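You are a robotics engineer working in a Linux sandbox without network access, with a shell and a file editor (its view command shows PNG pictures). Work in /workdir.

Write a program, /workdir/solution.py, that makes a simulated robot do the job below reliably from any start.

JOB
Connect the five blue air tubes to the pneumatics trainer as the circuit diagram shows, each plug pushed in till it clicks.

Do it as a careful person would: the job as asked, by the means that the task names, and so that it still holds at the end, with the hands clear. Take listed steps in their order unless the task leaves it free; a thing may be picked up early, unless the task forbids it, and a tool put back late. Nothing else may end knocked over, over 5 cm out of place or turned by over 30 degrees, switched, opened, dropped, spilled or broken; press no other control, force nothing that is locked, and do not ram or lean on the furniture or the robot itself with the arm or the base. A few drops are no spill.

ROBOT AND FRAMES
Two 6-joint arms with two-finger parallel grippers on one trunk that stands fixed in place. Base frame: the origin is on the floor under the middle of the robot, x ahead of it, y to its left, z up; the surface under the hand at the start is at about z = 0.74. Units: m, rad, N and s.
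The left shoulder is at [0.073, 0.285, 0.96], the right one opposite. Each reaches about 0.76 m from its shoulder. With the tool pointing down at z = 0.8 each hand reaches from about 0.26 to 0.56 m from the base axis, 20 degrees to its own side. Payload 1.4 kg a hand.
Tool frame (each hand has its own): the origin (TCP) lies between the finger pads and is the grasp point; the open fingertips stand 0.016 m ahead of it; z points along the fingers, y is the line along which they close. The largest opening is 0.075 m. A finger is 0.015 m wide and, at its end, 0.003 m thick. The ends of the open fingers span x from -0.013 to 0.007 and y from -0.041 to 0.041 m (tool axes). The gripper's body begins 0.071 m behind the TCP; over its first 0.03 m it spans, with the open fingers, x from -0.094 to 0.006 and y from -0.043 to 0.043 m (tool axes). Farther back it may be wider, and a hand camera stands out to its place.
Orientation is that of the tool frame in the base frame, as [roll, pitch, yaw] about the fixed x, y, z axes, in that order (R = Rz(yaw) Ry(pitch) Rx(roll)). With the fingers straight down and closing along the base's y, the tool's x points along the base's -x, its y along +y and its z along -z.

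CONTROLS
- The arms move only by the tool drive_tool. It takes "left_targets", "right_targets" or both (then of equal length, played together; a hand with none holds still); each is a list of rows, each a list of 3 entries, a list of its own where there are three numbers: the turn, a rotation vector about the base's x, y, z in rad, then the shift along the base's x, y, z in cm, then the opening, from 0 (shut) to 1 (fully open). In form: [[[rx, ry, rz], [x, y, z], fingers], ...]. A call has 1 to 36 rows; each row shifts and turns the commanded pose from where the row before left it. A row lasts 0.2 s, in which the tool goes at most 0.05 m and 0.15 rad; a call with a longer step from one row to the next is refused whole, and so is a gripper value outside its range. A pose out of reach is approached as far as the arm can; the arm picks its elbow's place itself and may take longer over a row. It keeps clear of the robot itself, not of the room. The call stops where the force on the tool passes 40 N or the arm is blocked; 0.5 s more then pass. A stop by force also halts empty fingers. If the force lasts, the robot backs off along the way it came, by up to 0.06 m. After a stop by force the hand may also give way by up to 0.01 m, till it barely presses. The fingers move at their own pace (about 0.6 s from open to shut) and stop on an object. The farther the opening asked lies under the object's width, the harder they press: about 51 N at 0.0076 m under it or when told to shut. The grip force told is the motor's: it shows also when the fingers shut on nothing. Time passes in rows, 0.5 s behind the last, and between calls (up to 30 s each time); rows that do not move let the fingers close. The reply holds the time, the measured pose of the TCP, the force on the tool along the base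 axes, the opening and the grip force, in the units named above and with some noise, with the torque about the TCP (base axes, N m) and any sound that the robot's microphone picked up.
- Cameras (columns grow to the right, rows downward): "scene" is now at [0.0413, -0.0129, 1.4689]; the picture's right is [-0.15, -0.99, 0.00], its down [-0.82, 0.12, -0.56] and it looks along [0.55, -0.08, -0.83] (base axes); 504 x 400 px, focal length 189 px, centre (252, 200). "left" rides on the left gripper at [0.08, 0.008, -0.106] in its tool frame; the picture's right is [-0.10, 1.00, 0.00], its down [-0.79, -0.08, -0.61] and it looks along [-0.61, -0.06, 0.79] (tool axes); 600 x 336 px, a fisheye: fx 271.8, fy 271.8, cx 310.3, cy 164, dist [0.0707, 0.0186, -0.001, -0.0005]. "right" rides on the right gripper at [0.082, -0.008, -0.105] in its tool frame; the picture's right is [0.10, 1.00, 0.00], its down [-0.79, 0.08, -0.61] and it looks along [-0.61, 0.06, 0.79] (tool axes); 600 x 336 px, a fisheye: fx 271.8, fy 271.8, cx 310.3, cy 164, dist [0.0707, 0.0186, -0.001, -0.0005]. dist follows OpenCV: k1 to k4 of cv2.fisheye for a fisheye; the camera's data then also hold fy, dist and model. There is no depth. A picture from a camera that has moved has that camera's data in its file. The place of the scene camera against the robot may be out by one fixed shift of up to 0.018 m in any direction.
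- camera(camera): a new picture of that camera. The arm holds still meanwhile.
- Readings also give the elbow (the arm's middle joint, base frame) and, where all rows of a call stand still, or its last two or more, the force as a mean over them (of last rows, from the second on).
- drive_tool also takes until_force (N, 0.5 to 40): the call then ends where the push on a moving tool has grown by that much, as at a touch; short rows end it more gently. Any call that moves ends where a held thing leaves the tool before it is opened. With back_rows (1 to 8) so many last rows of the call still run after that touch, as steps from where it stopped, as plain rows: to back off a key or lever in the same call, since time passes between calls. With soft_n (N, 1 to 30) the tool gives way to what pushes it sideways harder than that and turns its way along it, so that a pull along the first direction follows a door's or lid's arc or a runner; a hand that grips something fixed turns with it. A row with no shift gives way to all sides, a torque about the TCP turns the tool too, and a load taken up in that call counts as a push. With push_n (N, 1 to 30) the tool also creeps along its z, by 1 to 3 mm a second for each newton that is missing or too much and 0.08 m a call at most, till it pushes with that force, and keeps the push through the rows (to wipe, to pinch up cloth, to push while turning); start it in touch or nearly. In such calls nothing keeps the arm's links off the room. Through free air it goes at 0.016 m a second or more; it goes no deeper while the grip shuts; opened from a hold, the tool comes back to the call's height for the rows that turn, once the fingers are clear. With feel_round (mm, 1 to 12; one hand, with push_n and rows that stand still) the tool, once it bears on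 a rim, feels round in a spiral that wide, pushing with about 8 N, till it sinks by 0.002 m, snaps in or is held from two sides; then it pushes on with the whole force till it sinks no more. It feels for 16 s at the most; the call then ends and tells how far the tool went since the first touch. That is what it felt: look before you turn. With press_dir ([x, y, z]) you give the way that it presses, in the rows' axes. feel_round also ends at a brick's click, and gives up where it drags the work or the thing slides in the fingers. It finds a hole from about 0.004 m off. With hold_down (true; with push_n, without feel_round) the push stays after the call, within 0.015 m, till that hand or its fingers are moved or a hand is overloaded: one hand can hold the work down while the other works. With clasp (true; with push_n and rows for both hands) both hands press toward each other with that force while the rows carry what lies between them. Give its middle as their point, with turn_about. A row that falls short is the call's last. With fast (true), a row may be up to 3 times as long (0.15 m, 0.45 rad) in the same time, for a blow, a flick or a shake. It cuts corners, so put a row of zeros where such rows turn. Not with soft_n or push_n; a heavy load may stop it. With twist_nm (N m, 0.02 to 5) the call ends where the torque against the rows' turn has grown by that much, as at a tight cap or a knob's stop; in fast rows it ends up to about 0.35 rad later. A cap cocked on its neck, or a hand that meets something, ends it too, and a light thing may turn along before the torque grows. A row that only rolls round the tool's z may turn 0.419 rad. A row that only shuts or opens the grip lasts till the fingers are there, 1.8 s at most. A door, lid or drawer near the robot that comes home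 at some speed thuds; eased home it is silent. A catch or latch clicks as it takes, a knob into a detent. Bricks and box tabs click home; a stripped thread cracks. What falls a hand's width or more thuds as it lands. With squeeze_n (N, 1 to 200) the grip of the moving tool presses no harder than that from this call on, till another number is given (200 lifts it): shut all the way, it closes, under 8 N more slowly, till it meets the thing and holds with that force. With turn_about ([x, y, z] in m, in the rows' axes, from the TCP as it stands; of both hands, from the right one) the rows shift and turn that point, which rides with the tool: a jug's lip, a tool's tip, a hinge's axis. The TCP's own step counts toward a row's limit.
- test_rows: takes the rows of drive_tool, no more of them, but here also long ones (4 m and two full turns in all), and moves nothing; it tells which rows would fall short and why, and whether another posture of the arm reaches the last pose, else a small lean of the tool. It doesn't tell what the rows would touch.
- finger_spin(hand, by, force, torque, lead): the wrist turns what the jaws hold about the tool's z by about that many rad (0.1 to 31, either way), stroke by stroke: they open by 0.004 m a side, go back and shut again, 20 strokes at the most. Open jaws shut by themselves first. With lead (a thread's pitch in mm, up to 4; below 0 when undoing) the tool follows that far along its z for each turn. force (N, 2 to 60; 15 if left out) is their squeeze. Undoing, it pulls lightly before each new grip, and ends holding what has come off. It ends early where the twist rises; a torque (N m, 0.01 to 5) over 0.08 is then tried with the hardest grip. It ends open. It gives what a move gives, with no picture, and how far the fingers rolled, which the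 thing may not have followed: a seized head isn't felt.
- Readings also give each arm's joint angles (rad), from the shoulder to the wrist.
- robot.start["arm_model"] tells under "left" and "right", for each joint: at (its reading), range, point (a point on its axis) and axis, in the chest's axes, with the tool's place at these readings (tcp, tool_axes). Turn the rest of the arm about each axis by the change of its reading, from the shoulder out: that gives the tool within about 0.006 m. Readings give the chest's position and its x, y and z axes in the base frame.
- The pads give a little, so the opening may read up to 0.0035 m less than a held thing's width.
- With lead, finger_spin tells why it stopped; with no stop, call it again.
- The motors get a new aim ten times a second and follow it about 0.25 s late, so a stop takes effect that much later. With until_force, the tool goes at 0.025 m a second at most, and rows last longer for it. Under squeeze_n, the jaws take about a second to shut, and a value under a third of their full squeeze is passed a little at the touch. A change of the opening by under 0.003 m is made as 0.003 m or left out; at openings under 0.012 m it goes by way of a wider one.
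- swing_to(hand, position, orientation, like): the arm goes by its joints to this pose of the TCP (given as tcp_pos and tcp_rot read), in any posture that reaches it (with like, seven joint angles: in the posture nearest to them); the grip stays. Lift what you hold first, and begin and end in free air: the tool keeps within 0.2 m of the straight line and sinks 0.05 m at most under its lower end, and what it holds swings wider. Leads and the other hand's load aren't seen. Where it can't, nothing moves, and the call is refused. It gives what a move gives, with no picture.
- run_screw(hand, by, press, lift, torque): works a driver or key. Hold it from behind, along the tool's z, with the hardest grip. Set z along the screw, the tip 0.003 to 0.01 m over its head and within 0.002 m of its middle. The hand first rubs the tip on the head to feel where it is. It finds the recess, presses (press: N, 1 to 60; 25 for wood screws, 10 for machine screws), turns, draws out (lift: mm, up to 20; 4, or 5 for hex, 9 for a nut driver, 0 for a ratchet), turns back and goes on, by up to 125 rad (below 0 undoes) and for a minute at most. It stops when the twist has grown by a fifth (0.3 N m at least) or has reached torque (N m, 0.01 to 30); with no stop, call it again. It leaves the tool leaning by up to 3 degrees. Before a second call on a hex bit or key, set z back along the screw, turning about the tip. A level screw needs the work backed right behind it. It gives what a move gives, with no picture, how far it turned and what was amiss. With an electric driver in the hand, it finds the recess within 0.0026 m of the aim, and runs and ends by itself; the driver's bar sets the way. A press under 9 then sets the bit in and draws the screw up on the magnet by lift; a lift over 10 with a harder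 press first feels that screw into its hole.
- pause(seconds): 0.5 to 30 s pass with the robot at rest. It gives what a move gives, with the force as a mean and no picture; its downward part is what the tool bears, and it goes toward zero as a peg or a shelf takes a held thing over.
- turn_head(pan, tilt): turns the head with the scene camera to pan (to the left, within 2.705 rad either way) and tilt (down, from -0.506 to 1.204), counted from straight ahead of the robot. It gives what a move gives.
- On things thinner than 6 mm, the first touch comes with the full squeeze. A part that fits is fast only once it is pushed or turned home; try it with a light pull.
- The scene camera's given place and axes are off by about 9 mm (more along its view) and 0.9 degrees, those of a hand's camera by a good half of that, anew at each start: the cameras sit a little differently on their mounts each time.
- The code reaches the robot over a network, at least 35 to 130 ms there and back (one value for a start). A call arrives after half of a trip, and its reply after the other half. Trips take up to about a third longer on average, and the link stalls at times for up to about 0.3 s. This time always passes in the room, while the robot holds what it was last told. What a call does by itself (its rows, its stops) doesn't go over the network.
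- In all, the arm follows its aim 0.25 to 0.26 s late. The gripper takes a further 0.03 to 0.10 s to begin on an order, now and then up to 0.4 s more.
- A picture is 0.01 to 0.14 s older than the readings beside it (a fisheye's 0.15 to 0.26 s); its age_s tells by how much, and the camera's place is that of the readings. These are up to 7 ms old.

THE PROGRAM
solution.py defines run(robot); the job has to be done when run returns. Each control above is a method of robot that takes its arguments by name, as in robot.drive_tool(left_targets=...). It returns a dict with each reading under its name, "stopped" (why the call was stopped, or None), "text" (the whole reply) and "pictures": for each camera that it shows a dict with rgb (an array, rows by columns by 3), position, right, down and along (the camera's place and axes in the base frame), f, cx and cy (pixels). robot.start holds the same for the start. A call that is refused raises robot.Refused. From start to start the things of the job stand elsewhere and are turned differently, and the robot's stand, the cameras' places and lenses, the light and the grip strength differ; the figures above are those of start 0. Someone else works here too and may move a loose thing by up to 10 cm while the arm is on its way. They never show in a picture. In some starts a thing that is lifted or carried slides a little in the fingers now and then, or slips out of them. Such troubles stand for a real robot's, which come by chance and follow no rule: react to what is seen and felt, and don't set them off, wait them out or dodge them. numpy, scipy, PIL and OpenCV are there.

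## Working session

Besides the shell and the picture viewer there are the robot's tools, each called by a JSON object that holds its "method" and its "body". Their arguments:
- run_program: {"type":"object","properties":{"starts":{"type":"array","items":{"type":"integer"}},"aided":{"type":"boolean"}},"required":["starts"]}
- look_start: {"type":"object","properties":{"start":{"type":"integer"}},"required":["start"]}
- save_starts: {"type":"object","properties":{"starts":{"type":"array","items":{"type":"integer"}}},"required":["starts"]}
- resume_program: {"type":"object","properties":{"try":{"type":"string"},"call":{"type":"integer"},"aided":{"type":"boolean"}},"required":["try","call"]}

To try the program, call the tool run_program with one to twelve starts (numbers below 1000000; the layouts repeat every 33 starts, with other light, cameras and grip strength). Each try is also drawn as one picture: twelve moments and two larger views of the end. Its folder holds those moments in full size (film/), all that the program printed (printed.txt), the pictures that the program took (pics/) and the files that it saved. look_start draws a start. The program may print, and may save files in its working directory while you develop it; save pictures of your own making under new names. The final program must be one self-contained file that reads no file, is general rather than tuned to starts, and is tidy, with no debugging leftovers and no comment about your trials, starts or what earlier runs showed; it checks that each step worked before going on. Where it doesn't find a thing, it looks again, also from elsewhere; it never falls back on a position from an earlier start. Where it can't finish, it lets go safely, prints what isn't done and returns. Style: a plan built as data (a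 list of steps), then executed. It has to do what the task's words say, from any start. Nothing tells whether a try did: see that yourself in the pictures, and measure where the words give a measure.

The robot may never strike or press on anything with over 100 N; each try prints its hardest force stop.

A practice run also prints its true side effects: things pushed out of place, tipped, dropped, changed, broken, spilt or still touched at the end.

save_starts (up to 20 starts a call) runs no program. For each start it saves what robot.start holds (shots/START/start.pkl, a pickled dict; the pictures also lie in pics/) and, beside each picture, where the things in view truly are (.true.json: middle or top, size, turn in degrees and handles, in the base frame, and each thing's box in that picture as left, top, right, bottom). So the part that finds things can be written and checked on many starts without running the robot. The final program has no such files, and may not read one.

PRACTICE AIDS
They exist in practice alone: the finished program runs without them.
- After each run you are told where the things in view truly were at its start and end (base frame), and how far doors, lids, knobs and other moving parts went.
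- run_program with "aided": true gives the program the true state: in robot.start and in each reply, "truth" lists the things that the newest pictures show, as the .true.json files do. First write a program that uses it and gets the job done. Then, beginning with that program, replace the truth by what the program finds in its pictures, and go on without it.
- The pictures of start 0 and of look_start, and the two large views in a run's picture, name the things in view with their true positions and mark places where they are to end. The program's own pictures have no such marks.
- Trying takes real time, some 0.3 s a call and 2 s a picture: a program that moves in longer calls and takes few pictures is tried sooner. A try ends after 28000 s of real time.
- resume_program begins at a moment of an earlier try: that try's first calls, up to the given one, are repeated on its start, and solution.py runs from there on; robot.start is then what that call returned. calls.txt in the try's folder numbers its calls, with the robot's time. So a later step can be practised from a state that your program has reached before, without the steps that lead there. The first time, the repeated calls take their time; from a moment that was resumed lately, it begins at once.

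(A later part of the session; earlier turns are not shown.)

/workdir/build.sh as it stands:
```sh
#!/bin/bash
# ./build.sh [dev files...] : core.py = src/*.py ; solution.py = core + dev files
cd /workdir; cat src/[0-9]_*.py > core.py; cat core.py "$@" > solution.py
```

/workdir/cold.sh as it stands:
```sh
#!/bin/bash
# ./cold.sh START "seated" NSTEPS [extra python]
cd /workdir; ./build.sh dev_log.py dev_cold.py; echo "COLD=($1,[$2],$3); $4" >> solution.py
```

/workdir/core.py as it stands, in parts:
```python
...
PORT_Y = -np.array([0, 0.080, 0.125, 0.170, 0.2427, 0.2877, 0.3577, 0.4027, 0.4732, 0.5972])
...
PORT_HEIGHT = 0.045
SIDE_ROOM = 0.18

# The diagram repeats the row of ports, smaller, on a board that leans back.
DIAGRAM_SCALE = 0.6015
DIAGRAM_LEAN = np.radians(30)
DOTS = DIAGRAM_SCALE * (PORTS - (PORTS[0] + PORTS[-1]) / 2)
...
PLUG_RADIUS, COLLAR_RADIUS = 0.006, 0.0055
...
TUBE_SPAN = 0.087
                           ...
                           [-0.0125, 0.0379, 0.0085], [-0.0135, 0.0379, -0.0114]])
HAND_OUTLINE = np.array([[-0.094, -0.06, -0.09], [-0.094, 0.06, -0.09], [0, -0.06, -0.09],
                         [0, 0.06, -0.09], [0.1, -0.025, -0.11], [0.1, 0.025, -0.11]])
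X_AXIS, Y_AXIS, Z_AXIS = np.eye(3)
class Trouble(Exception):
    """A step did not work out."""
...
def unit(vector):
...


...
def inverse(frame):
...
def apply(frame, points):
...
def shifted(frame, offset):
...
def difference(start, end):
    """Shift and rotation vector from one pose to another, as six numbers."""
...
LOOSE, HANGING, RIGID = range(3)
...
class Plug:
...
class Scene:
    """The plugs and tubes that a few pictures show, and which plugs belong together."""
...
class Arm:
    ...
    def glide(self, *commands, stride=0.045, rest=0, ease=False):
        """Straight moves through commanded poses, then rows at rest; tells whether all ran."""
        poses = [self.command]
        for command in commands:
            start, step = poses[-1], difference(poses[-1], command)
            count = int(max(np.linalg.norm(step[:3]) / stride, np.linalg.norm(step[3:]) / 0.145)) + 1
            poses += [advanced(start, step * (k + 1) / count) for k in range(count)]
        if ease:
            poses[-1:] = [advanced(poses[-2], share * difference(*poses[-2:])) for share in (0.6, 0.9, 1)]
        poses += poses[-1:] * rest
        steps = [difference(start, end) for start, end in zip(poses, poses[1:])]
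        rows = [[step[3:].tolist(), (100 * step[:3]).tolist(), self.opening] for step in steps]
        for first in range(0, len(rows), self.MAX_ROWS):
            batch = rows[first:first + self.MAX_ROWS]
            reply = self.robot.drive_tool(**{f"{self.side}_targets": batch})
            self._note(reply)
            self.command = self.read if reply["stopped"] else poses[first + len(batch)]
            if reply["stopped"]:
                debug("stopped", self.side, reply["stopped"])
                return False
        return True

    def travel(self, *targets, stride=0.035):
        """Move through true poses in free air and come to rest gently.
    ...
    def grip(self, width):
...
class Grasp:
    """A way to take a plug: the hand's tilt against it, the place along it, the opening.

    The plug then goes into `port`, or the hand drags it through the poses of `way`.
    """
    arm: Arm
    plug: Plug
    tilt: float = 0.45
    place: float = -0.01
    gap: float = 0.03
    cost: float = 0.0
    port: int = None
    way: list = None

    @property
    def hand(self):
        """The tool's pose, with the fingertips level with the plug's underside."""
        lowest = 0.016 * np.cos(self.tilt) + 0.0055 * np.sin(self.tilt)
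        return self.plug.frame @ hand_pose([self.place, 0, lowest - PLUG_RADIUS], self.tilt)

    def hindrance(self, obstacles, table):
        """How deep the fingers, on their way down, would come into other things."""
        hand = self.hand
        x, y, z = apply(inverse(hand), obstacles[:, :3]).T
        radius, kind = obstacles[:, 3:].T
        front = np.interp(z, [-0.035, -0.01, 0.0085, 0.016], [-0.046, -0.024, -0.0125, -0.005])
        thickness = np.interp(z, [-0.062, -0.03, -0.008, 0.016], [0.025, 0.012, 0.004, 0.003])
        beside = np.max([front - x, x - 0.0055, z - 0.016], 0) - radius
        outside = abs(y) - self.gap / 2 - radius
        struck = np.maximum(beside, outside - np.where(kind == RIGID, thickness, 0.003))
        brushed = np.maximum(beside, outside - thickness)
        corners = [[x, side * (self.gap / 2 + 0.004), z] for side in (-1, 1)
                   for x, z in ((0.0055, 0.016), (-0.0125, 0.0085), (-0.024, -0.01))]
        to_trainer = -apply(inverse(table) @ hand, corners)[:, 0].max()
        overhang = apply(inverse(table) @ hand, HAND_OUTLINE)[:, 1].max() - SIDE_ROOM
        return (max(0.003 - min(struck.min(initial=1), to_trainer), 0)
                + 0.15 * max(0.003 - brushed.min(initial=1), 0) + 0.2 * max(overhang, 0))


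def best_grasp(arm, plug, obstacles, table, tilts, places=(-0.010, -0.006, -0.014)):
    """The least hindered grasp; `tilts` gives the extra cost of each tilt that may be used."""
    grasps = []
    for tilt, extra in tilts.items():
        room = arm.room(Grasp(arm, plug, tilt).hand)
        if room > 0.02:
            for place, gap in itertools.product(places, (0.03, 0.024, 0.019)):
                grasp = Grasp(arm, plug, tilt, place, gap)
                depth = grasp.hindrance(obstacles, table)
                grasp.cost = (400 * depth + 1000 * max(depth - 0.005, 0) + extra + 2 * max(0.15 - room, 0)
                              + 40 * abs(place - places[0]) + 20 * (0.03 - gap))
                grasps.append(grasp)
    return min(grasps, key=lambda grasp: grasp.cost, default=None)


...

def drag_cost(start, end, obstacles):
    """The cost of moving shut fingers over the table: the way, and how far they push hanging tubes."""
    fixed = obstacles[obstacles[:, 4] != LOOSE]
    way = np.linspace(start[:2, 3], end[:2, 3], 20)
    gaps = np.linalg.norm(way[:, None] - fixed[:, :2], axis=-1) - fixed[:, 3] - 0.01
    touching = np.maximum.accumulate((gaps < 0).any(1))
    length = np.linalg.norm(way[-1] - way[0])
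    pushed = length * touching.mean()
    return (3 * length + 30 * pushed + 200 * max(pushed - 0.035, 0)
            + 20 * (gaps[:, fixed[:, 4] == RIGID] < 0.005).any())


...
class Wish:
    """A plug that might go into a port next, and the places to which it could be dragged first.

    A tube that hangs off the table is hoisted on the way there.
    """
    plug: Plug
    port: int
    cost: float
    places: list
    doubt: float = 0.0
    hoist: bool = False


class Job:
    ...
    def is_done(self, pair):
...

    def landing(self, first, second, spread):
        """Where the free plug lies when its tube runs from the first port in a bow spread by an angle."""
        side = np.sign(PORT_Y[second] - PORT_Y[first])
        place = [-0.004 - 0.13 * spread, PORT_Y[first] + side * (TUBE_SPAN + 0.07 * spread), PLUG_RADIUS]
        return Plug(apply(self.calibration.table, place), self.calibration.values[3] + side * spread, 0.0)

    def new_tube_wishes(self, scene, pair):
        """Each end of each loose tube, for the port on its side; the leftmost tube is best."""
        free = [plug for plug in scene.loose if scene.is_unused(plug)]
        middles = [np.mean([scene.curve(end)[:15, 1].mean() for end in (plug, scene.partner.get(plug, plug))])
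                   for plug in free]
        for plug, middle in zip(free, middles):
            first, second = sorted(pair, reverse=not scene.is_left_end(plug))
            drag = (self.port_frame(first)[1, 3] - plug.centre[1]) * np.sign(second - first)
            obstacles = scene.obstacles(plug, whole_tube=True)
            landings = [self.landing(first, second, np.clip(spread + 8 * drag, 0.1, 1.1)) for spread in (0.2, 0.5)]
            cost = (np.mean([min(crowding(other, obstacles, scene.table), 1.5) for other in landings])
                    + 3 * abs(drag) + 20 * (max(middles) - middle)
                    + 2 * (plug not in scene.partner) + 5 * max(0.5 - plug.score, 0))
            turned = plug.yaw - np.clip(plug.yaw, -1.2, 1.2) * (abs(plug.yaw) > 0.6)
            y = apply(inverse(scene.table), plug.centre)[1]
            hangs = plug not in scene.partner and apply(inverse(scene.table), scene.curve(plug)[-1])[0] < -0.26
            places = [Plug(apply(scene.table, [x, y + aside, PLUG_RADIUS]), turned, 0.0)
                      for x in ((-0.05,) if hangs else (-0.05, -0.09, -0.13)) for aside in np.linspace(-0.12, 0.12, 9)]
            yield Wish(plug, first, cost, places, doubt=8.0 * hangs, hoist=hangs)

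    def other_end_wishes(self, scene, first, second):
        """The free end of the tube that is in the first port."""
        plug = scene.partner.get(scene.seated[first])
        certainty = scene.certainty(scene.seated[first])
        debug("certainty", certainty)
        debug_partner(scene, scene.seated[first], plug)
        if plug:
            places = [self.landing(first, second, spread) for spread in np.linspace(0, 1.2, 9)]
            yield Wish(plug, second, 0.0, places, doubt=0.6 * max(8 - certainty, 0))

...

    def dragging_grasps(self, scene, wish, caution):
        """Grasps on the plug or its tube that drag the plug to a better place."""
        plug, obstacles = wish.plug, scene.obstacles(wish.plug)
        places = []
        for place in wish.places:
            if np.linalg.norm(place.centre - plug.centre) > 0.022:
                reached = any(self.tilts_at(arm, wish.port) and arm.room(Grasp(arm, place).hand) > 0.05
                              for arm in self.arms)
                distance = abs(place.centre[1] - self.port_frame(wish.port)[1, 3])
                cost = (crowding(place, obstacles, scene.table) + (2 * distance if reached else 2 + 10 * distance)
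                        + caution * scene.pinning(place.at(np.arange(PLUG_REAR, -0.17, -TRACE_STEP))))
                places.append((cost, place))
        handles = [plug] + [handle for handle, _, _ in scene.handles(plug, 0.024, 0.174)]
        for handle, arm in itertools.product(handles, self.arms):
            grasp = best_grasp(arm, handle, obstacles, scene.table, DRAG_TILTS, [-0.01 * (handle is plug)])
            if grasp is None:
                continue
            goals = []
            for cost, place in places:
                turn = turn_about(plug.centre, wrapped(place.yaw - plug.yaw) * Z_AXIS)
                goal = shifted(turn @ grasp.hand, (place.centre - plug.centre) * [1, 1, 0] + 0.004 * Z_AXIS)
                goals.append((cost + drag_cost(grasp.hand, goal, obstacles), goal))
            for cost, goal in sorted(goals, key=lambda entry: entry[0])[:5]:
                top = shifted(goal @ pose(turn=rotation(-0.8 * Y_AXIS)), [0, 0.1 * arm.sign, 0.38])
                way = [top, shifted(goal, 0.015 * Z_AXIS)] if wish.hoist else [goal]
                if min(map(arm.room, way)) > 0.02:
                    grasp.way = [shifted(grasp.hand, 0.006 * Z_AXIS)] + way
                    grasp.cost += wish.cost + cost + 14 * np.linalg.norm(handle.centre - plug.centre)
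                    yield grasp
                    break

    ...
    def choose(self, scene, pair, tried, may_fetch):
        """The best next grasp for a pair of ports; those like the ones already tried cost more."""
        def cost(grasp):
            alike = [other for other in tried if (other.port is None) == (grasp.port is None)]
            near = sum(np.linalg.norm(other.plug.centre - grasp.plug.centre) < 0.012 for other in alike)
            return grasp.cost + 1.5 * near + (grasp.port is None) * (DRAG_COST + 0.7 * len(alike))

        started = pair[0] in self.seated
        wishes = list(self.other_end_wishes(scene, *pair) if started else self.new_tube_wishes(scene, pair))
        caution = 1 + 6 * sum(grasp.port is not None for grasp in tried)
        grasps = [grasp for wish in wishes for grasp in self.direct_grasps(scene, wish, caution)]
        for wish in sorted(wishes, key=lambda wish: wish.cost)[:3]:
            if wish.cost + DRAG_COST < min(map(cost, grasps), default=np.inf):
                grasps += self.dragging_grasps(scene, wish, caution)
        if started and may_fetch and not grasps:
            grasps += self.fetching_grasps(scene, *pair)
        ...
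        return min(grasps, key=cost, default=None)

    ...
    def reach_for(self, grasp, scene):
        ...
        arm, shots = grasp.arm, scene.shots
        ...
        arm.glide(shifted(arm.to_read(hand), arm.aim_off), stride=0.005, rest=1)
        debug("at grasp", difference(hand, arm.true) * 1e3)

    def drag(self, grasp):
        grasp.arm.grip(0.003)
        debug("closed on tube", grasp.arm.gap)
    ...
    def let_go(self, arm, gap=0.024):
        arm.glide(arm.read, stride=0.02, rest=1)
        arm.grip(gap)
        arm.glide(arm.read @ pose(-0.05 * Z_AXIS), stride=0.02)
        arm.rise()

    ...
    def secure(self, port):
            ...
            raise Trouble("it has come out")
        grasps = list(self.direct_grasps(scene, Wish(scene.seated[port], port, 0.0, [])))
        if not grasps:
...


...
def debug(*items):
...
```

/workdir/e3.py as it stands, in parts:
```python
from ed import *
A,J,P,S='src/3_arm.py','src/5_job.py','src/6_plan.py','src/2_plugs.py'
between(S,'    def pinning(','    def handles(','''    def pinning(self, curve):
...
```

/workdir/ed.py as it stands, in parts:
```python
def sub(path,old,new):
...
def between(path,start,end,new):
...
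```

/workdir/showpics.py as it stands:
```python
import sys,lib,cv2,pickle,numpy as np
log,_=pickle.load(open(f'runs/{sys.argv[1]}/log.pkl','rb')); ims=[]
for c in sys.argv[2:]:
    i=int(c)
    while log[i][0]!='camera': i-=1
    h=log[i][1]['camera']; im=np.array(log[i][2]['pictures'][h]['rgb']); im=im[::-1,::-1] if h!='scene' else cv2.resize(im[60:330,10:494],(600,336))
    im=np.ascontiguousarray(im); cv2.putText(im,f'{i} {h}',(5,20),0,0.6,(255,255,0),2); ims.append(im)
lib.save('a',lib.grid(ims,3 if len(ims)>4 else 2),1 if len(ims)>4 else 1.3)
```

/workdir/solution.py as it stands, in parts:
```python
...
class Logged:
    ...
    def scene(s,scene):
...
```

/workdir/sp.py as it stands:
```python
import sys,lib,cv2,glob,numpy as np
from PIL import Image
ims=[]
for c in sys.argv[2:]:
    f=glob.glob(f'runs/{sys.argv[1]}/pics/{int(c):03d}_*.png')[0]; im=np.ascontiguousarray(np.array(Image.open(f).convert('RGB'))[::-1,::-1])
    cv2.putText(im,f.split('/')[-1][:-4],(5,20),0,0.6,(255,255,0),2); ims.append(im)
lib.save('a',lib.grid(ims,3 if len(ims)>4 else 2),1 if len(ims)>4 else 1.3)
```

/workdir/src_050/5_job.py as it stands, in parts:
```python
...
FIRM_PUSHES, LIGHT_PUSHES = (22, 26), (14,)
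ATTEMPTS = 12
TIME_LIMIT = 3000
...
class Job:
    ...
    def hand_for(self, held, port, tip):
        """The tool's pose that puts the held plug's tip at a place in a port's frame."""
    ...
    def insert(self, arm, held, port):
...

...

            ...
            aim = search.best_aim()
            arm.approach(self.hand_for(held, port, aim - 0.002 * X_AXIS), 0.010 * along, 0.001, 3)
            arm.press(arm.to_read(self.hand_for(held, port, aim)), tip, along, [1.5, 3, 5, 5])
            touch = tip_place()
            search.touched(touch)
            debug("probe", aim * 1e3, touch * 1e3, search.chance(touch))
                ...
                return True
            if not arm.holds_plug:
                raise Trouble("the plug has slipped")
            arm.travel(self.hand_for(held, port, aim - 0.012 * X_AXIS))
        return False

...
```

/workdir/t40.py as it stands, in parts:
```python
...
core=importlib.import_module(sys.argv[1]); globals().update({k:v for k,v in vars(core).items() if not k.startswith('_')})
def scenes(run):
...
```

```bash
cd /workdir && export OMP_NUM_THREADS=1 OPENBLAS_NUM_THREADS=1 && cp core.py core_old.py && PYTHONPATH=. python3 - <<'EOF'
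from ed import *
sub('src/0_base.py','''SIDE_ROOM = 0.18
''','''SIDE_ROOM = 0.18

# The ports, the blocks, their knobs and the gauge as boxes: front, height over the table, reach to either side.
TRAINER_BOXES = np.array([[0.0, 0.055, 1.0], [0.012, 0.077, 1.0], [0.033, 0.092, 1.0], [0.026, 0.12, 0.017]])
''')
sub('src/0_base.py','''HAND_OUTLINE = ''','''# A finger is a wedge: at each z of the tool, the x of its front edge and its thickness.
FINGER_FRONT = ([-0.06, -0.035, -0.01, 0.0085, 0.016], [-0.094, -0.046, -0.024, -0.0125, -0.005])
FINGER_THICKNESS = ([-0.062, -0.03, -0.008, 0.016], [0.025, 0.012, 0.004, 0.003])
HAND_OUTLINE = ''')
between('src/4_grasp.py','''        front = np.interp(z, [-0.035''','''def best_grasp''','''        thickness = np.interp(z, *FINGER_THICKNESS)
        beside = np.max([np.interp(z, *FINGER_FRONT) - x, x - 0.0055, z - 0.016], 0) - radius
        outside = abs(y) - self.gap / 2 - radius
        struck = np.maximum(beside, outside - np.where(kind == RIGID, thickness, 0.003))
        brushed = np.maximum(beside, outside - thickness)
        overhang = apply(inverse(table) @ hand, HAND_OUTLINE)[:, 1].max() - SIDE_ROOM
        return (max(0.003 - min(struck.min(initial=1), to_trainer(hand, self.gap, table)), 0)
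                + 0.15 * max(0.003 - brushed.min(initial=1), 0) + 0.2 * max(overhang, 0))


def to_trainer(hand, gap, table):
    """How far the fingers keep from the trainer; below 0 they meet it."""
    z = np.linspace(-0.06, 0.016, 12)
    outline = [np.c_[front, side * (gap / 2 + np.interp(z, *FINGER_THICKNESS)), z]
               for front in (np.interp(z, *FINGER_FRONT), 0 * z + 0.0055) for side in np.linspace(-1, 1, 5)]
    x, y, z = apply(inverse(table) @ hand, np.vstack(outline)).T[..., None]
    front, top, width = TRAINER_BOXES.T
    return np.max([front - x, z - top, abs(y) - width], 0).min()


''')
sub('src/4_grasp.py','''    The plug then goes into `port`, or the hand drags it through the poses of `way`.
''','''    The plug then goes into `port`, or the hand moves through the poses of `way` to drag the plug `dragged`.
''')
sub('src/4_grasp.py','''    way: list = None
''','''    way: list = None
    dragged: Plug = None
''')
sub('src/3_arm.py','''            self.command = self.read if reply["stopped"] else poses[first + len(batch)]
            if reply["stopped"]:
                debug("stopped", self.side, reply["stopped"])
                return False
''','''            if reply["stopped"] or "out of reach" in reply["text"]:
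                debug("stopped", self.side, reply["stopped"])
                self.command = self.read
                return False
            self.command = poses[first + len(batch)]
''')
J='src/5_job.py'
sub(J,'''    """A plug that might go into a port next, and the places to which it could be dragged first.

    A tube''','''    """A plug that might go into a port next, and the places to which it could be dragged first, with their costs.

    A tube''')
sub(J,"    places: list\n","    places: dict\n")
sub(J,'''    def landing(self, first, second, spread):
        """Where the free plug lies when its tube runs from the first port in a bow spread by an angle."""
        side = np.sign(PORT_Y[second] - PORT_Y[first])
        place = [-0.004 - 0.13 * spread, PORT_Y[first] + side * (TUBE_SPAN + 0.07 * spread), PLUG_RADIUS]
''','''    def landing(self, first, second, spread, narrowed=0.0):
        """Where the free plug lies when its tube runs from the first port in a bow spread by an angle."""
        side = np.sign(PORT_Y[second] - PORT_Y[first])
        place = [-0.004 - 0.13 * spread, PORT_Y[first] + side * (TUBE_SPAN - narrowed + 0.07 * spread), PLUG_RADIUS]
''')
sub(J,'''            places = [Plug(apply(scene.table, [x, y + aside, PLUG_RADIUS]), turned, 0.0)
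                      for x in ((-0.05,) if hangs else (-0.05, -0.09, -0.13)) for aside in np.linspace(-0.12, 0.12, 9)]
''','''            places = {Plug(apply(scene.table, [x, y + aside, PLUG_RADIUS]), turned, 0.0): 0.0
                      for x in ((-0.05,) if hangs else (-0.05, -0.09, -0.13)) for aside in np.linspace(-0.12, 0.12, 9)}
''')
sub(J,'''            places = [self.landing(first, second, spread) for spread in np.linspace(0, 1.2, 9)]
''','''            places = {self.landing(first, second, spread, narrowed): 10 * narrowed
                      for spread in np.linspace(0, 1.2, 9) for narrowed in (0.0, 0.025, 0.05)}
''')
sub(J,'''    def dragging_grasps(self, scene, wish, caution):
        """Grasps on the plug or its tube that drag the plug to a better place."""
        plug, obstacles = wish.plug, scene.obstacles(wish.plug)
        places = []
        for place in wish.places:
            if np.linalg.norm(place.centre - plug.centre) > 0.022:
''','''    def dragging_grasps(self, scene, wish, caution, tried):
        """Grasps on the plug or its tube that drag the plug to a better place.

        The tube gives, so the hand goes a little farther; each drag that was in vain makes the next one longer.
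        """
        plug, obstacles = wish.plug, scene.obstacles(wish.plug)
        in_vain = min(3, sum(np.linalg.norm(other.dragged.centre - plug.centre) < 0.025
                             for other in tried if other.dragged))
        places = []
        for place, extra in wish.places.items():
            if np.linalg.norm(place.centre - plug.centre) > 0.022 + 0.015 * in_vain:
''')
sub(J,'''                places.append((cost, place))
''','''                places.append((cost + extra, place))
''')
sub(J,'''                goal = shifted(turn @ grasp.hand, (place.centre - plug.centre) * [1, 1, 0] + 0.004 * Z_AXIS)
                goals.append((cost + drag_cost(grasp.hand, goal, obstacles), goal))
''','''                move = (place.centre - plug.centre) * [1, 1, 0]
                goal = shifted(turn @ grasp.hand, move + 0.006 * (1 + in_vain) * unit(move) + 0.004 * Z_AXIS)
                goals.append((cost + drag_cost(grasp.hand, goal, obstacles, scene.table), goal))
''')
sub(J,'''                    grasp.way = [shifted(grasp.hand, 0.006 * Z_AXIS)] + way
''','''                    grasp.way, grasp.dragged = [shifted(grasp.hand, 0.006 * Z_AXIS)] + way, plug
''')
sub(J,"self.dragging_grasps(scene, wish, caution)\n","self.dragging_grasps(scene, wish, caution, tried)\n")
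sub(J,"Wish(scene.seated[port], port, 0.0, [])","Wish(scene.seated[port], port, 0.0, {})")
sub(J,'''        debug("at grasp", difference(hand, arm.true) * 1e3)
''','''        debug("at grasp", difference(hand, arm.true) * 1e3)
        if np.linalg.norm((arm.true - hand)[:3, 3]) > 0.01:
            raise Trouble("something is in the hand's way")
''')
sub(J,"        arm.grip(gap)\n","        arm.grip(max(gap, arm.gap + 0.005))\n")
sub('src/4_grasp.py','''def drag_cost(start, end, obstacles):
    """The cost of moving shut fingers over the table: the way, and how far they push hanging tubes."""''','''def drag_cost(start, end, obstacles, table):
    """The cost of moving shut fingers over the table: the way, how far they push hanging tubes, what they meet."""''')
sub('src/4_grasp.py','''    return (3 * length + 30 * pushed + 200 * max(pushed - 0.035, 0)
            + 20 * (gaps[:, fixed[:, 4] == RIGID] < 0.005).any())''','''    meets = (gaps[:, fixed[:, 4] == RIGID] < 0.005).any() or to_trainer(end, 0.0, table) < 0
    return 3 * length + 30 * pushed + 200 * max(pushed - 0.035, 0) + 20 * meets''')
EOF
./build.sh; cp solution_050.py solution.py
cat > t66.py <<'EOF'
"""compare choices of core_old and core on logged scenes"""
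import sys,re,pickle,types,time,copy,numpy as np,core,core_old
runs=sys.argv[1:]; sys.argv[1:]=['core']
import t40
core.debug=core_old.debug=lambda *a:None
core.debug_partner=core_old.debug_partner=lambda *a:None
def show(g,sc):
    if g is None: return 'none'
    return f"{g.arm.side[0]} {g.port} {core.apply(core.inverse(sc.table),g.plug.centre)[:2].round(3)} t{g.tilt} p{g.place} c{g.cost:.1f}"+('' if g.way is None else f" by {core.difference(g.hand,g.way[-1])[[0,1,5]].round(2)}")
for run in runs:
    G={}
    for l in open(f'runs/{run}/notes.txt'):
        m=re.match(r'(\d+) GRASP \[(\d), (\d)\] (\w+) (\w+)',l)
        if m: G[int(m[1])]=(int(m[2]),int(m[3]))
    n=0; T1=T2=0
    for call,job,shots,T in t40.scenes(run):
        if call not in G: continue
        sc=core.Scene(shots,job.calibration,job.seated,[p for p in job.circuit if job.is_done(p)]); n+=1
        t0=time.time(); new=job.choose(sc,list(G[call]),[],False); t1=time.time()
        oj=copy.copy(job); oj.__class__=core_old.Job
        old=oj.choose(sc,list(G[call]),[],False); T1+=t1-t0; T2+=time.time()-t1
        a,b=show(old,sc),show(new,sc)
        if re.sub(r'c[\d.]+| by.*','',a)!=re.sub(r'c[\d.]+| by.*','',b) or (new and new.way and np.linalg.norm((new.way[-1]-old.way[-1])[:3,3])>0.01): print(run[4:],call,G[call],a,'=>',b,flush=True)
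    print(run,n,round(T1/n,1),round(T2/n,1),flush=True)
EOF
(python3 t66.py $(ls runs | grep -E '^(049|042)') > o1.txt 2>&1 & python3 t66.py $(ls runs | grep -E '^(032)') > o2.txt 2>&1; wait); cat o1.txt o2.txt
```

```text
start1108 45 (0, 1) l 1 [-0.123 -0.128] t0.45 p-0.01 c0.1 => l 0 [-0.151 -0.076] t0.45 p-0.01 c0.6
start1108 239 (6, 2) l None [-0.129 -0.266] t0.0 p-0.0 c2.2 by [-0.05 -0.    0.55] => l None [-0.145 -0.274] t0.0 p-0.0 c2.1 by [ 0.03 -0.03 -0.35]
042_start1108 13 0.2 0.2
start1132 45 (0, 1) l 0 [-0.023  0.086] t0.45 p-0.01 c0.3 => l 1 [-0.052  0.007] t0.45 p-0.01 c0.3
start1132 160 (3, 4) r None [-0.081 -0.26 ] t0.0 p-0.0 c1.1 by [-0.07 -0.02 -0.65] => l None [-0.081 -0.26 ] t0.35 p-0.0 c1.2 by [0.02 0.03 0.1 ]
start1132 435 (8, 5) r None [-0.161 -0.324] t0.0 p-0.0 c2.2 by [-0.04 -0.07  0.23] => r None [-0.161 -0.324] t0.0 p-0.0 c2.0 by [-0.04 -0.1   0.23]
042_start1132 16 0.7 0.5
start1116 290 (6, 2) l None [-0.159 -0.286] t0.35 p-0.0 c2.7 by [-0.03 -0.02  0.82] => l None [-0.159 -0.286] t0.35 p-0.0 c2.6 by [ 0.03 -0.04 -0.08]
049_start1116 16 0.4 0.3
start1132 45 (0, 1) l 0 [-0.023  0.086] t0.45 p-0.01 c0.3 => l 1 [-0.052  0.007] t0.45 p-0.01 c0.3
start1132 160 (3, 4) r None [-0.082 -0.26 ] t0.0 p-0.0 c1.1 by [-0.07 -0.02 -0.65] => l None [-0.082 -0.26 ] t0.35 p-0.0 c1.2 by [0.02 0.03 0.1 ]
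start1132 255 (6, 2) l None [-0.164 -0.282] t0.35 p-0.0 c3.2 by [-0.02 -0.07  2.08] => r None [-0.052 -0.393] t0.35 p-0.01 c2.3 by [0.01 0.12 1.33]
start1132 282 (6, 2) r None [-0.2   -0.362] t0.0 p-0.0 c3.9 by [-0.   -0.01 -0.24] => l None [-0.2   -0.362] t0.35 p-0.0 c3.3 by [ 0.01  0.01 -0.99]
start1132 302 (6, 2) r None [-0.2   -0.361] t0.0 p-0.0 c3.8 by [-0.01 -0.   -0.28] => r None [-0.2   -0.361] t0.0 p-0.0 c3.2 by [ 0.01  0.02 -1.03]
start1132 542 (9, 7) r None [-0.103 -0.491] t0.35 p-0.0 c1.4 by [-0.06  0.01  0.53] => r None [-0.103 -0.491] t0.35 p-0.0 c1.3 by [-0.04 -0.02  0.23]
049_start1132 17 0.7 0.5
start1161 285 (6, 2) l None [-0.183 -0.295] t0.0 p-0.0 c3.4 by [-0.02 -0.04  0.49] => l None [-0.183 -0.295] t0.0 p-0.0 c2.8 by [ 0.02 -0.03 -0.11]
049_start1161 13 0.2 0.2
start1179 45 (0, 1) l 0 [-0.177  0.018] t0.45 p-0.01 c0.1 => l 1 [-0.132 -0.054] t0.45 p-0.01 c0.1
start1179 573 (9, 7) r None [-0.138 -0.491] t0.0 p-0.0 c2.5 by [ 0.07 -0.02 -0.75] => r None [-0.138 -0.491] t0.0 p-0.0 c1.4 by [-0.05 -0.02  0.45]
049_start1179 17 0.3 0.2
start1182 274 (2, 6) l None [-0.116 -0.222] t0.35 p-0.0 c3.7 by [-0.07 -0.02 -0.73] => l None [-0.116 -0.222] t0.35 p-0.0 c2.3 by [0.01 0.04 0.17]
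049_start1182 14 0.2 0.1
start126 159 (4, 3) l 3 [-0.014 -0.172] t0.45 p-0.01 c0.0 => l 3 [-0.014 -0.172] t0.6 p-0.014 c0.3
start126 378 (2, 6) l None [-0.106 -0.222] t0.35 p-0.0 c3.8 by [0.04 0.01 0.36] => l None [-0.106 -0.222] t0.35 p-0.0 c2.6 by [0.   0.04 0.06]
start126 399 (2, 6) l 6 [-0.016 -0.212] t0.45 p-0.01 c0.7 => l 6 [-0.016 -0.212] t0.6 p-0.01 c0.8
049_start126 16 0.2 0.1
032_start115 12 0.2 0.1
start116 45 (0, 1) l 0 [-0.094  0.02 ] t0.45 p-0.01 c0.1 => l 1 [-0.05  -0.056] t0.45 p-0.01 c0.1
start116 126 (3, 4) l 3 [-0.084 -0.139] t0.45 p-0.01 c0.8 => l 4 [-0.186 -0.181] t0.45 p-0.01 c0.9
032_start116 11 0.1 0.1
start119 45 (0, 1) l 0 [-0.129  0.047] t0.45 p-0.01 c0.1 => l 1 [-0.165 -0.03 ] t0.45 p-0.01 c0.2
032_start119 10 0.1 0.1
start120 48 (0, 1) l 1 [-0.015 -0.005] t0.45 p-0.01 c0.2 => l 1 [-0.015 -0.005] t0.6 p-0.014 c0.5
032_start120 10 0.2 0.1
start122 82 (0, 1) l None [-0.206 -0.011] t0.0 p-0.0 c2.2 by [ 0.05 -0.03 -0.28] => l None [-0.206 -0.011] t0.0 p-0.0 c2.2 by [ 0.02 -0.01 -1.03]
032_start122 11 0.2 0.1
start126 157 (4, 3) l 3 [-0.013 -0.173] t0.45 p-0.01 c0.1 => l 3 [-0.013 -0.173] t0.6 p-0.014 c0.3
032_start126 16 0.4 0.3
start127 403 (7, 9) r 7 [-0.016 -0.564] t0.45 p-0.01 c0.6 => r 7 [-0.016 -0.564] t0.6 p-0.01 c0.7
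032_start127 12 0.2 0.1
start130 118 (3, 4) l 4 [-0.014 -0.142] t0.45 p-0.014 c2.0 => l 3 [-0.027 -0.195] t0.45 p-0.01 c2.0
start130 322 (8, 5) r None [-0.12  -0.374] t0.35 p-0.0 c2.2 by [-0.06  0.01  0.77] => r None [-0.12  -0.374] t0.35 p-0.0 c1.5 by [-0.03 -0.03  0.32]
032_start130 11 0.3 0.2
start131 45 (0, 1) l 1 [-0.158 -0.077] t0.45 p-0.01 c0.0 => l 0 [-0.146  0.006] t0.45 p-0.01 c0.0
032_start131 10 0.2 0.1
```

```bash
cd /workdir && ./cold.sh 1213 "0,1,3,4,6" 1 "ATTEMPTS=8"
```

```text
(no output)
```

{"method": "resume_program", "body": {"try": "050_start1213", "call": 235, "aided": true}}

```text
start 1213: the program ran to its end; ended at 396 s after 75 calls; force stops 0; side effects: none; picture: runs/053_start1213/film.png
truly, at the start (base frame, m): blue air tube middle [0.325, 0.291, 0.744]; tube plug middle [0.389, 0.387, 0.746], turned -54.0 degrees; tube plug middle [0.433, 0.318, 0.746], turned -54.0 degrees; blue air tube middle [0.276, 0.172, 0.743]; tube plug middle [0.381, 0.157, 0.746], turned -117.0 degrees; tube plug middle [0.374, 0.137, 0.746], turned -91.0 degrees; blue air tube middle [0.368, 0.122, 0.744]; tube plug middle [0.486, 0.151, 0.746], turned -129.0 degrees; tube plug middle [0.432, 0.086, 0.746], turned -130.0 degrees; blue air tube middle [0.368, -0.12, 0.744]; tube plug middle [0.458, -0.055, 0.746], turned -73.0 degrees; tube plug middle [0.473, -0.105, 0.746], turned -61.0 degrees; blue air tube middle [0.366, -0.219, 0.746]; tube plug middle [0.459, -0.262, 0.746], turned -136.0 degrees; tube plug middle [0.449, -0.288, 0.746], turned -110.0 degrees
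truly, at the end (base frame, m): blue air tube middle [0.424, 0.315, 0.765]; tube plug middle [0.529, 0.355, 0.785], turned -90.0 degrees; tube plug middle [0.529, 0.275, 0.784], turned -90.0 degrees; blue air tube middle [0.424, 0.151, 0.765]; tube plug middle [0.529, 0.185, 0.784], turned -91.0 degrees; tube plug middle [0.529, 0.113, 0.784], turned -91.0 degrees; blue air tube middle [0.448, 0.098, 0.778]; tube plug middle [0.529, 0.23, 0.785], turned -89.0 degrees; tube plug middle [0.528, -0.001, 0.785], turned -94.0 degrees; blue air tube middle [0.368, -0.12, 0.744]; tube plug middle [0.458, -0.055, 0.746], turned -73.0 degrees; tube plug middle [0.473, -0.105, 0.746], turned -61.0 degrees; blue air tube middle [0.366, -0.219, 0.746]; teal t-shirt middle [0.448, -0.741, 0.77], its own corners (two of the hem, then the upper outer ends) [[0.37, -0.72, 0.742], [0.437, -0.769, 0.744], [0.436, -0.826, 0.741], [0.393, -0.651, 0.741]], the middle of its top edge [0.546, -0.765, 0.749], 17% lying open
calls 76 {0, 1, 2, 3, 4, 6}
```

```bash
cd /workdir && r=$(ls -d runs/* | tail -1); echo $r; grep -E "GRASP|TROUBLE|partner|options|stopped|resync|pulse|Error" $r/notes.txt | cut -c1-220
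```

```text
runs/053_start1213
12 partner ok [-86.5 114.4 -36.3] 35.0099
12 options [('l', None, 0.079, 2.7), ('r', None, 0.079, 2.8), ('l', None, 0.062, 2.8), ('l', None, 0.079, 3.0), ('r', None, 0.045, 3.0)]
12 GRASP [6, 2] left None [-0.129 -0.275  0.005] -1.718 0.0 -0.0 0.03 1.4044 (2, array([ 0.07, -0.03,  0.  , -0.  ,  0.  , -0.46]))
34 partner ok [ -4.7  93.5 -37.3] 10.3899
34 options [('l', 2, 0.088, 1.3)]
34 GRASP [6, 2] left 2 [-0.016 -0.266  0.006] 0.1813 0.6 -0.014 0.019 1.2935 None
68 pulse 22 [8.1 0.2 0.2] True
```

```bash
cd /workdir && ./cold.sh 1204 "0,1,3,4,6" 1 "ATTEMPTS=8"; python3 sp.py 050_start1204 251 268 270 272
```

```text
(no output)
```

View /workdir/v/a.png

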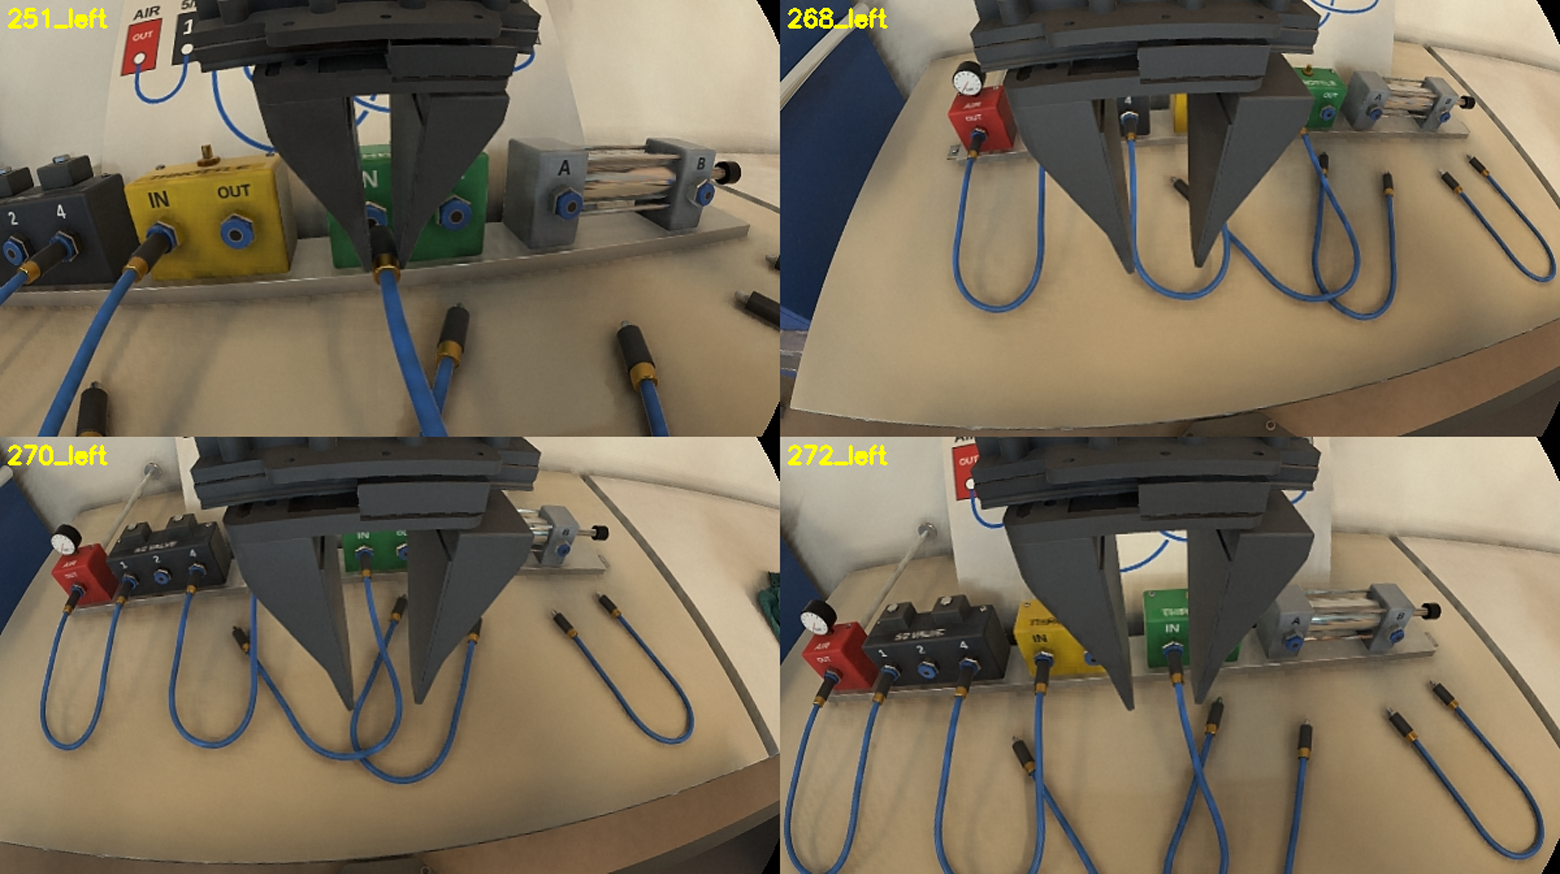

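{"method": "resume_program", "body": {"try": "050_start1204", "call": 231, "aided": true}}

```text
start 1204: the program ran to its end; ended at 407 s after 97 calls; force stops 0; side effects: none; picture: runs/054_start1204/film.png
truly, at the start (base frame, m): blue air tube middle [0.349, 0.405, 0.744]; tube plug middle [0.462, 0.42, 0.746], turned -104.0 degrees; tube plug middle [0.442, 0.338, 0.746], turned -104.0 degrees; blue air tube middle [0.32, 0.268, 0.744]; tube plug middle [0.432, 0.25, 0.746], turned -121.0 degrees; tube plug middle [0.389, 0.178, 0.746], turned -121.0 degrees; blue air tube middle [0.316, 0.074, 0.744]; tube plug middle [0.425, 0.108, 0.746], turned -94.0 degrees; tube plug middle [0.419, 0.025, 0.746], turned -94.0 degrees; blue air tube middle [0.333, -0.031, 0.744]; tube plug middle [0.447, -0.036, 0.746], turned -114.0 degrees; tube plug middle [0.413, -0.113, 0.746], turned -114.0 degrees; blue air tube middle [0.323, -0.294, 0.744]; tube plug middle [0.411, -0.221, 0.746], turned -72.0 degrees; tube plug middle [0.437, -0.3, 0.746], turned -72.0 degrees; circuit diagram middle [0.657, 0.009, 0.873], turned -89.0 degrees
truly, at the end (base frame, m): blue air tube middle [0.374, 0.315, 0.769]; tube plug middle [0.479, 0.355, 0.785], turned -90.0 degrees; tube plug middle [0.479, 0.275, 0.785], turned -90.0 degrees; blue air tube middle [0.373, 0.148, 0.769]; tube plug middle [0.479, 0.185, 0.785], turned -90.0 degrees; tube plug middle [0.478, 0.112, 0.784], turned -90.0 degrees; blue air tube middle [0.387, 0.114, 0.772]; tube plug middle [0.479, 0.229, 0.785], turned -89.0 degrees; tube plug middle [0.478, -0.002, 0.784], turned -93.0 degrees; blue air tube middle [0.333, -0.031, 0.744]; tube plug middle [0.447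, -0.036, 0.746], turned -114.0 degrees; tube plug middle [0.413, -0.113, 0.746], turned -114.0 degrees; blue air tube middle [0.323, -0.294, 0.744]; tube plug middle [0.411, -0.221, 0.746], turned -72.0 degrees; teal t-shirt middle [0.398, -0.741, 0.77], its own corners (two of the hem, then the upper outer ends) [[0.32, -0.72, 0.742], [0.387, -0.769, 0.744], [0.386, -0.826, 0.741], [0.343, -0.651, 0.741]], the middle of its top edge [0.496, -0.765, 0.749], 17% lying open
While connecting valve 2 to green IN: the plug has slipped
calls 98 {0, 1, 2, 3, 4, 6}
```

```bash
cd /workdir && r=$(ls -d runs/* | tail -1); echo $r; grep -E "GRASP|TROUBLE|partner|options|stopped|resync|pulse|Error" $r/notes.txt | cut -c1-220; ./cold.sh 1195 "1" 1 "ATTEMPTS=4"
```

```text
runs/054_start1204
12 partner ok [-54.7 136.8 -38.4] 31.8033
12 options [('l', 2, 0.134, 2.2), ('l', None, 0.082, 3.5), ('l', None, 0.074, 3.6), ('r', None, 0.074, 3.6), ('l', None, 0.074, 3.7)]
12 GRASP [6, 2] left 2 [-0.067 -0.221  0.005] 0.5551 0.3 -0.006 0.019 2.2248 None
39 stopped left stopped in row 1 (left hand): the held thing left the tool; the commanded pose is now the measured one
46 TROUBLE the plug has slipped
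57 partner ok [-35.5 227.6 -34.6] 28.4892
57 options [('l', 2, 0.227, 0.3)]
57 GRASP [6, 2] left 2 [-0.047 -0.128  0.009] 0.4972 0.6 -0.014 0.03 0.31 None
89 pulse 22 [ 4.7 -0.2 -0.2] False
90 stopped left stopped in row 9 (left hand): the arm was blocked; the commanded pose is now the measured one
90 pulse 26 [ 7.1 -0.6  0.2] True
```

{"method": "resume_program", "body": {"try": "050_start1195", "call": 73, "aided": true}}

```text
start 1195: the program ran to its end; ended at 155 s after 42 calls; force stops 0; side effects: none; picture: runs/055_start1195/film.png
truly, at the start (base frame, m): blue air tube middle [0.286, 0.172, 0.744]; tube plug middle [0.393, 0.205, 0.748], turned -95.0 degrees; tube plug middle [0.39, 0.122, 0.746], turned -96.0 degrees; blue air tube middle [0.416, 0.224, 0.744]; tube plug middle [0.528, 0.2, 0.746], turned -124.0 degrees; tube plug middle [0.481, 0.131, 0.746], turned -122.0 degrees; blue air tube middle [0.344, -0.029, 0.744]; tube plug middle [0.458, -0.024, 0.746], turned -109.0 degrees; tube plug middle [0.431, -0.104, 0.746], turned -109.0 degrees; blue air tube middle [0.3, -0.164, 0.744]; tube plug middle [0.413, -0.154, 0.746], turned -107.0 degrees; tube plug middle [0.389, -0.235, 0.746], turned -107.0 degrees; blue air tube middle [0.412, -0.401, 0.744]; tube plug middle [0.513, -0.348, 0.746], turned -84.0 degrees; tube plug middle [0.522, -0.431, 0.746], turned -84.0 degrees
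truly, at the end (base frame, m): blue air tube middle [0.31, 0.169, 0.745]; tube plug middle [0.424, 0.2, 0.747], turned -99.0 degrees; tube plug middle [0.404, 0.101, 0.746], turned -102.0 degrees; blue air tube middle [0.425, 0.211, 0.765]; tube plug middle [0.529, 0.255, 0.785], turned -90.0 degrees; tube plug middle [0.529, 0.175, 0.784], turned -90.0 degrees; blue air tube middle [0.344, -0.029, 0.744]; tube plug middle [0.458, -0.024, 0.746], turned -109.0 degrees; tube plug middle [0.431, -0.104, 0.746], turned -109.0 degrees; blue air tube middle [0.3, -0.164, 0.744]; tube plug middle [0.413, -0.154, 0.746], turned -107.0 degrees; tube plug middle [0.389, -0.235, 0.746], turned -107.0 degrees; blue air tube middle [0.412, -0.401, 0.744]; tube plug middle [0.513, -0.348, 0.746], turned -84.0 degrees; tube plug middle [0.522, -0.431, 0.746], turned -84.0 degrees
calls 43 {0, 1}
```

```bash
cd /workdir && r=$(ls -d runs/* | tail -1); echo $r; grep -E "GRASP|TROUBLE|partner|options|stopped|resync|pulse|Error|at grasp" $r/notes.txt | cut -c1-220
```

```text
runs/055_start1195
12 partner ok [ -5.3  80.  -37.5] -1.0909
12 options [('l', 0, 0.254, 0.1)]
12 GRASP [1, 0] left 0 [-0.017 -0.001  0.004] -0.019 0.6 -0.01 0.03 0.15 None
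17 at grasp [-0.3 -0.3  0.9  1.6  2.5  3. ]
35 pulse 22 [ 8.7  0.6 -0.9] True
```

```bash
cd /workdir && sed -n 4,48p runs/054_start1204/notes.txt | cut -c1-200; python3 showpics.py 054_start1204 14 26 31 53 55 92
```

```text
12 partner ok [-54.7 136.8 -38.4] 31.8033
12 options [('l', 2, 0.134, 2.2), ('l', None, 0.082, 3.5), ('l', None, 0.074, 3.6), ('r', None, 0.074, 3.6), ('l', None, 0.074, 3.7)]
12 GRASP [6, 2] left 2 [-0.067 -0.221  0.005] 0.5551 0.3 -0.006 0.019 2.2248 None
14 refit [ 0.629 -0.16  -0.344] 0.5743 [0.688 0.807 0.627] [-0.8  0.  -1.8 -0.4 -0.4  0. ]
16   approach [ 0.   3.2 -7.1]
18   approach [-0.6  2.7 -4.9]
20   approach [-0.8  1.9 -4.1]
22   approach [-0.8  0.8 -4.2]
23 at grasp [  2.4  -2.3   8.4 -22.  -22.8  -4.9]
24 closed 0.0101 [  3.4  -2.6   8.1 -26.3 -19.7  -6.6]
25   lag [ 3.9 -2.   5.8]
26   lag [ 3.6 -1.2  4.6]
27   lag [ 3.8 -1.9  4.9]
28   lag [-0.7  0.2  2. ]
29   lag [-0.891  0.271  0.889]
30   lag [-3.1  1.5  0.7]
31   lag [-6.4  2.4 -1.2]
33 held 0.0098 [0.4 1.2 0.4 1.6 0.8 1. ] [-0.1  1.2  0.7  1.6  1.6  1. ] [0.988 0.938 0.794]
34   lag [-0.4  1.4 -0.4]
35   lag [0.5 1.6 0.5]
36   lag [ 0.8  1.6 -0.1]
38 held 0.0098 [-0.9  0.  -0.7  1.1  0.5  0. ] [-0.4  0.  -1.2  1.1 -2.   0. ] [0.152 0.896 1.   ]
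39 stopped left stopped in row 1 (left hand): the held thing left the tool; the commanded pose is now the measured one
40   approach [ 2.1 -3.   2.9]
42   approach [ 0.2 -1.8  0.8]
44   approach [ 0.2 -1.4  0.9]
45 probe [-0.043  0.018  0.004] [23.4 -1.6 10.2] 0.0006
46 TROUBLE the plug has slipped
57 certainty 40.197
57 partner ok [-35.5 227.6 -34.6] 28.4892
57 options [('l', 2, 0.227, 0.3)]
57 GRASP [6, 2] left 2 [-0.047 -0.128  0.009] 0.4972 0.6 -0.014 0.03 0.31 None
59 refit [-0.7 -0.9  1.1] 0.4388 [0.68  0.775 0.997] [ -1.3   0.8  -0.7   1.3 -24.4 -24. ]
61   approach [-0.712 -0.123 -0.276]
62 at grasp [ 0.7 -0.3  1.2 -5.6 -2.8  1.9]
63 closed 0.0101 [ 0.9 -0.1  0.2 -6.8 -6.9  3.5]
64   lag [2.9 0.4 4.2]
65   lag [ 2.3 -0.5  3.5]
66   lag [2.3 0.3 4.5]
67   lag [-0.6 -0.2  1.5]
68   lag [-2.1  0.1  1.3]
69   lag [-4.6  0.2  0.5]
71 held 0.0104 [ -1.4   1.   -0.1   1.  -17.2 -16. ] [ -1.2   1.    0.8   1.  -17.4 -16. ] [0.987 0.723 0.975]
72   lag [-3.8  1.9 -3.3]
73   lag [-0.1  3.1 -2.1]
```

```bash
cd /workdir && PYTHONPATH=. python3 - <<'EOF'
from ed import *
J='src/5_job.py'
sub(J,'''            if not arm.holds_plug:
                raise Trouble("the plug has slipped")
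            arm.travel(self.hand_for(held, port, aim - 0.012 * X_AXIS))
''','''            arm.travel(self.hand_for(held, port, aim - 0.012 * X_AXIS))
''')
sub(J,'''0.010 * along, 0.001, 3)
''','''0.010 * along, 0.001, 3)
            if not arm.holds_plug:
                raise Trouble("the plug has slipped")
''')
sub(J,"ATTEMPTS = 12","ATTEMPTS = 16")
EOF
./build.sh dev_log.py dev_run.py; cat nt.sh stats.py | head -40
```

```text
#!/bin/bash
# nt.sh RUN FROM TO : condensed notes
awk -v a=${2:-0} -v b=${3:-99999} '$1>=a && $1<=b' runs/$1/notes.txt | grep -vE "approach|lag|at grasp|closed 0|refit|held 0|probe|pulse 22.*True|partner ok|certainty [1-9][0-9]\.|diagram" | cut -c1-${4:-170}
import pickle,json,numpy as np,cv2
ims=[]
for i in range(35):
    s=pickle.load(open(f'shots/{i}/start.pkl','rb'))
    T={}
    for c in ['scene','left','right']:
        for t in json.load(open(f'shots/{i}/pics/000_{c}.true.json'))['things']:
            T[(t['name'],tuple(t['centre']))]=t
    names=set(k[0] for k in T)
    d=[t for k,t in T.items() if k[0]=='circuit diagram']
    d=d or [dict(centre=None,yaw=None,size=None,foot_top_z=None)]
    pl=[t for k,t in T.items() if k[0]=='tube plug']
    print(i,names-{'circuit diagram','tube plug','blue air tube'},d[0]['centre'],d[0]['yaw'],len(pl),'L',s['left_tcp_pos'],'R',s['right_tcp_pos'])
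    print('    ',' '.join(f"({t['centre'][0]:.2f},{t['centre'][1]:.2f},{t['centre'][2]:.3f},{t['yaw']+90:.0f},{t['tilt']})" for t in pl))
    ims.append(s['pictures']['scene']['rgb'][:,:,::-1])
for k in range(2):
    cv2.imwrite(f'v/s{k}.png',np.vstack([np.hstack([im[20:320] for im in ims[12+k*12+i*3:12+k*12+i*3+3]]+[np.zeros((300,504,3),np.uint8)]*(3-len(ims[12+k*12+i*3:12+k*12+i*3+3]))) for i in range(4)]))
```

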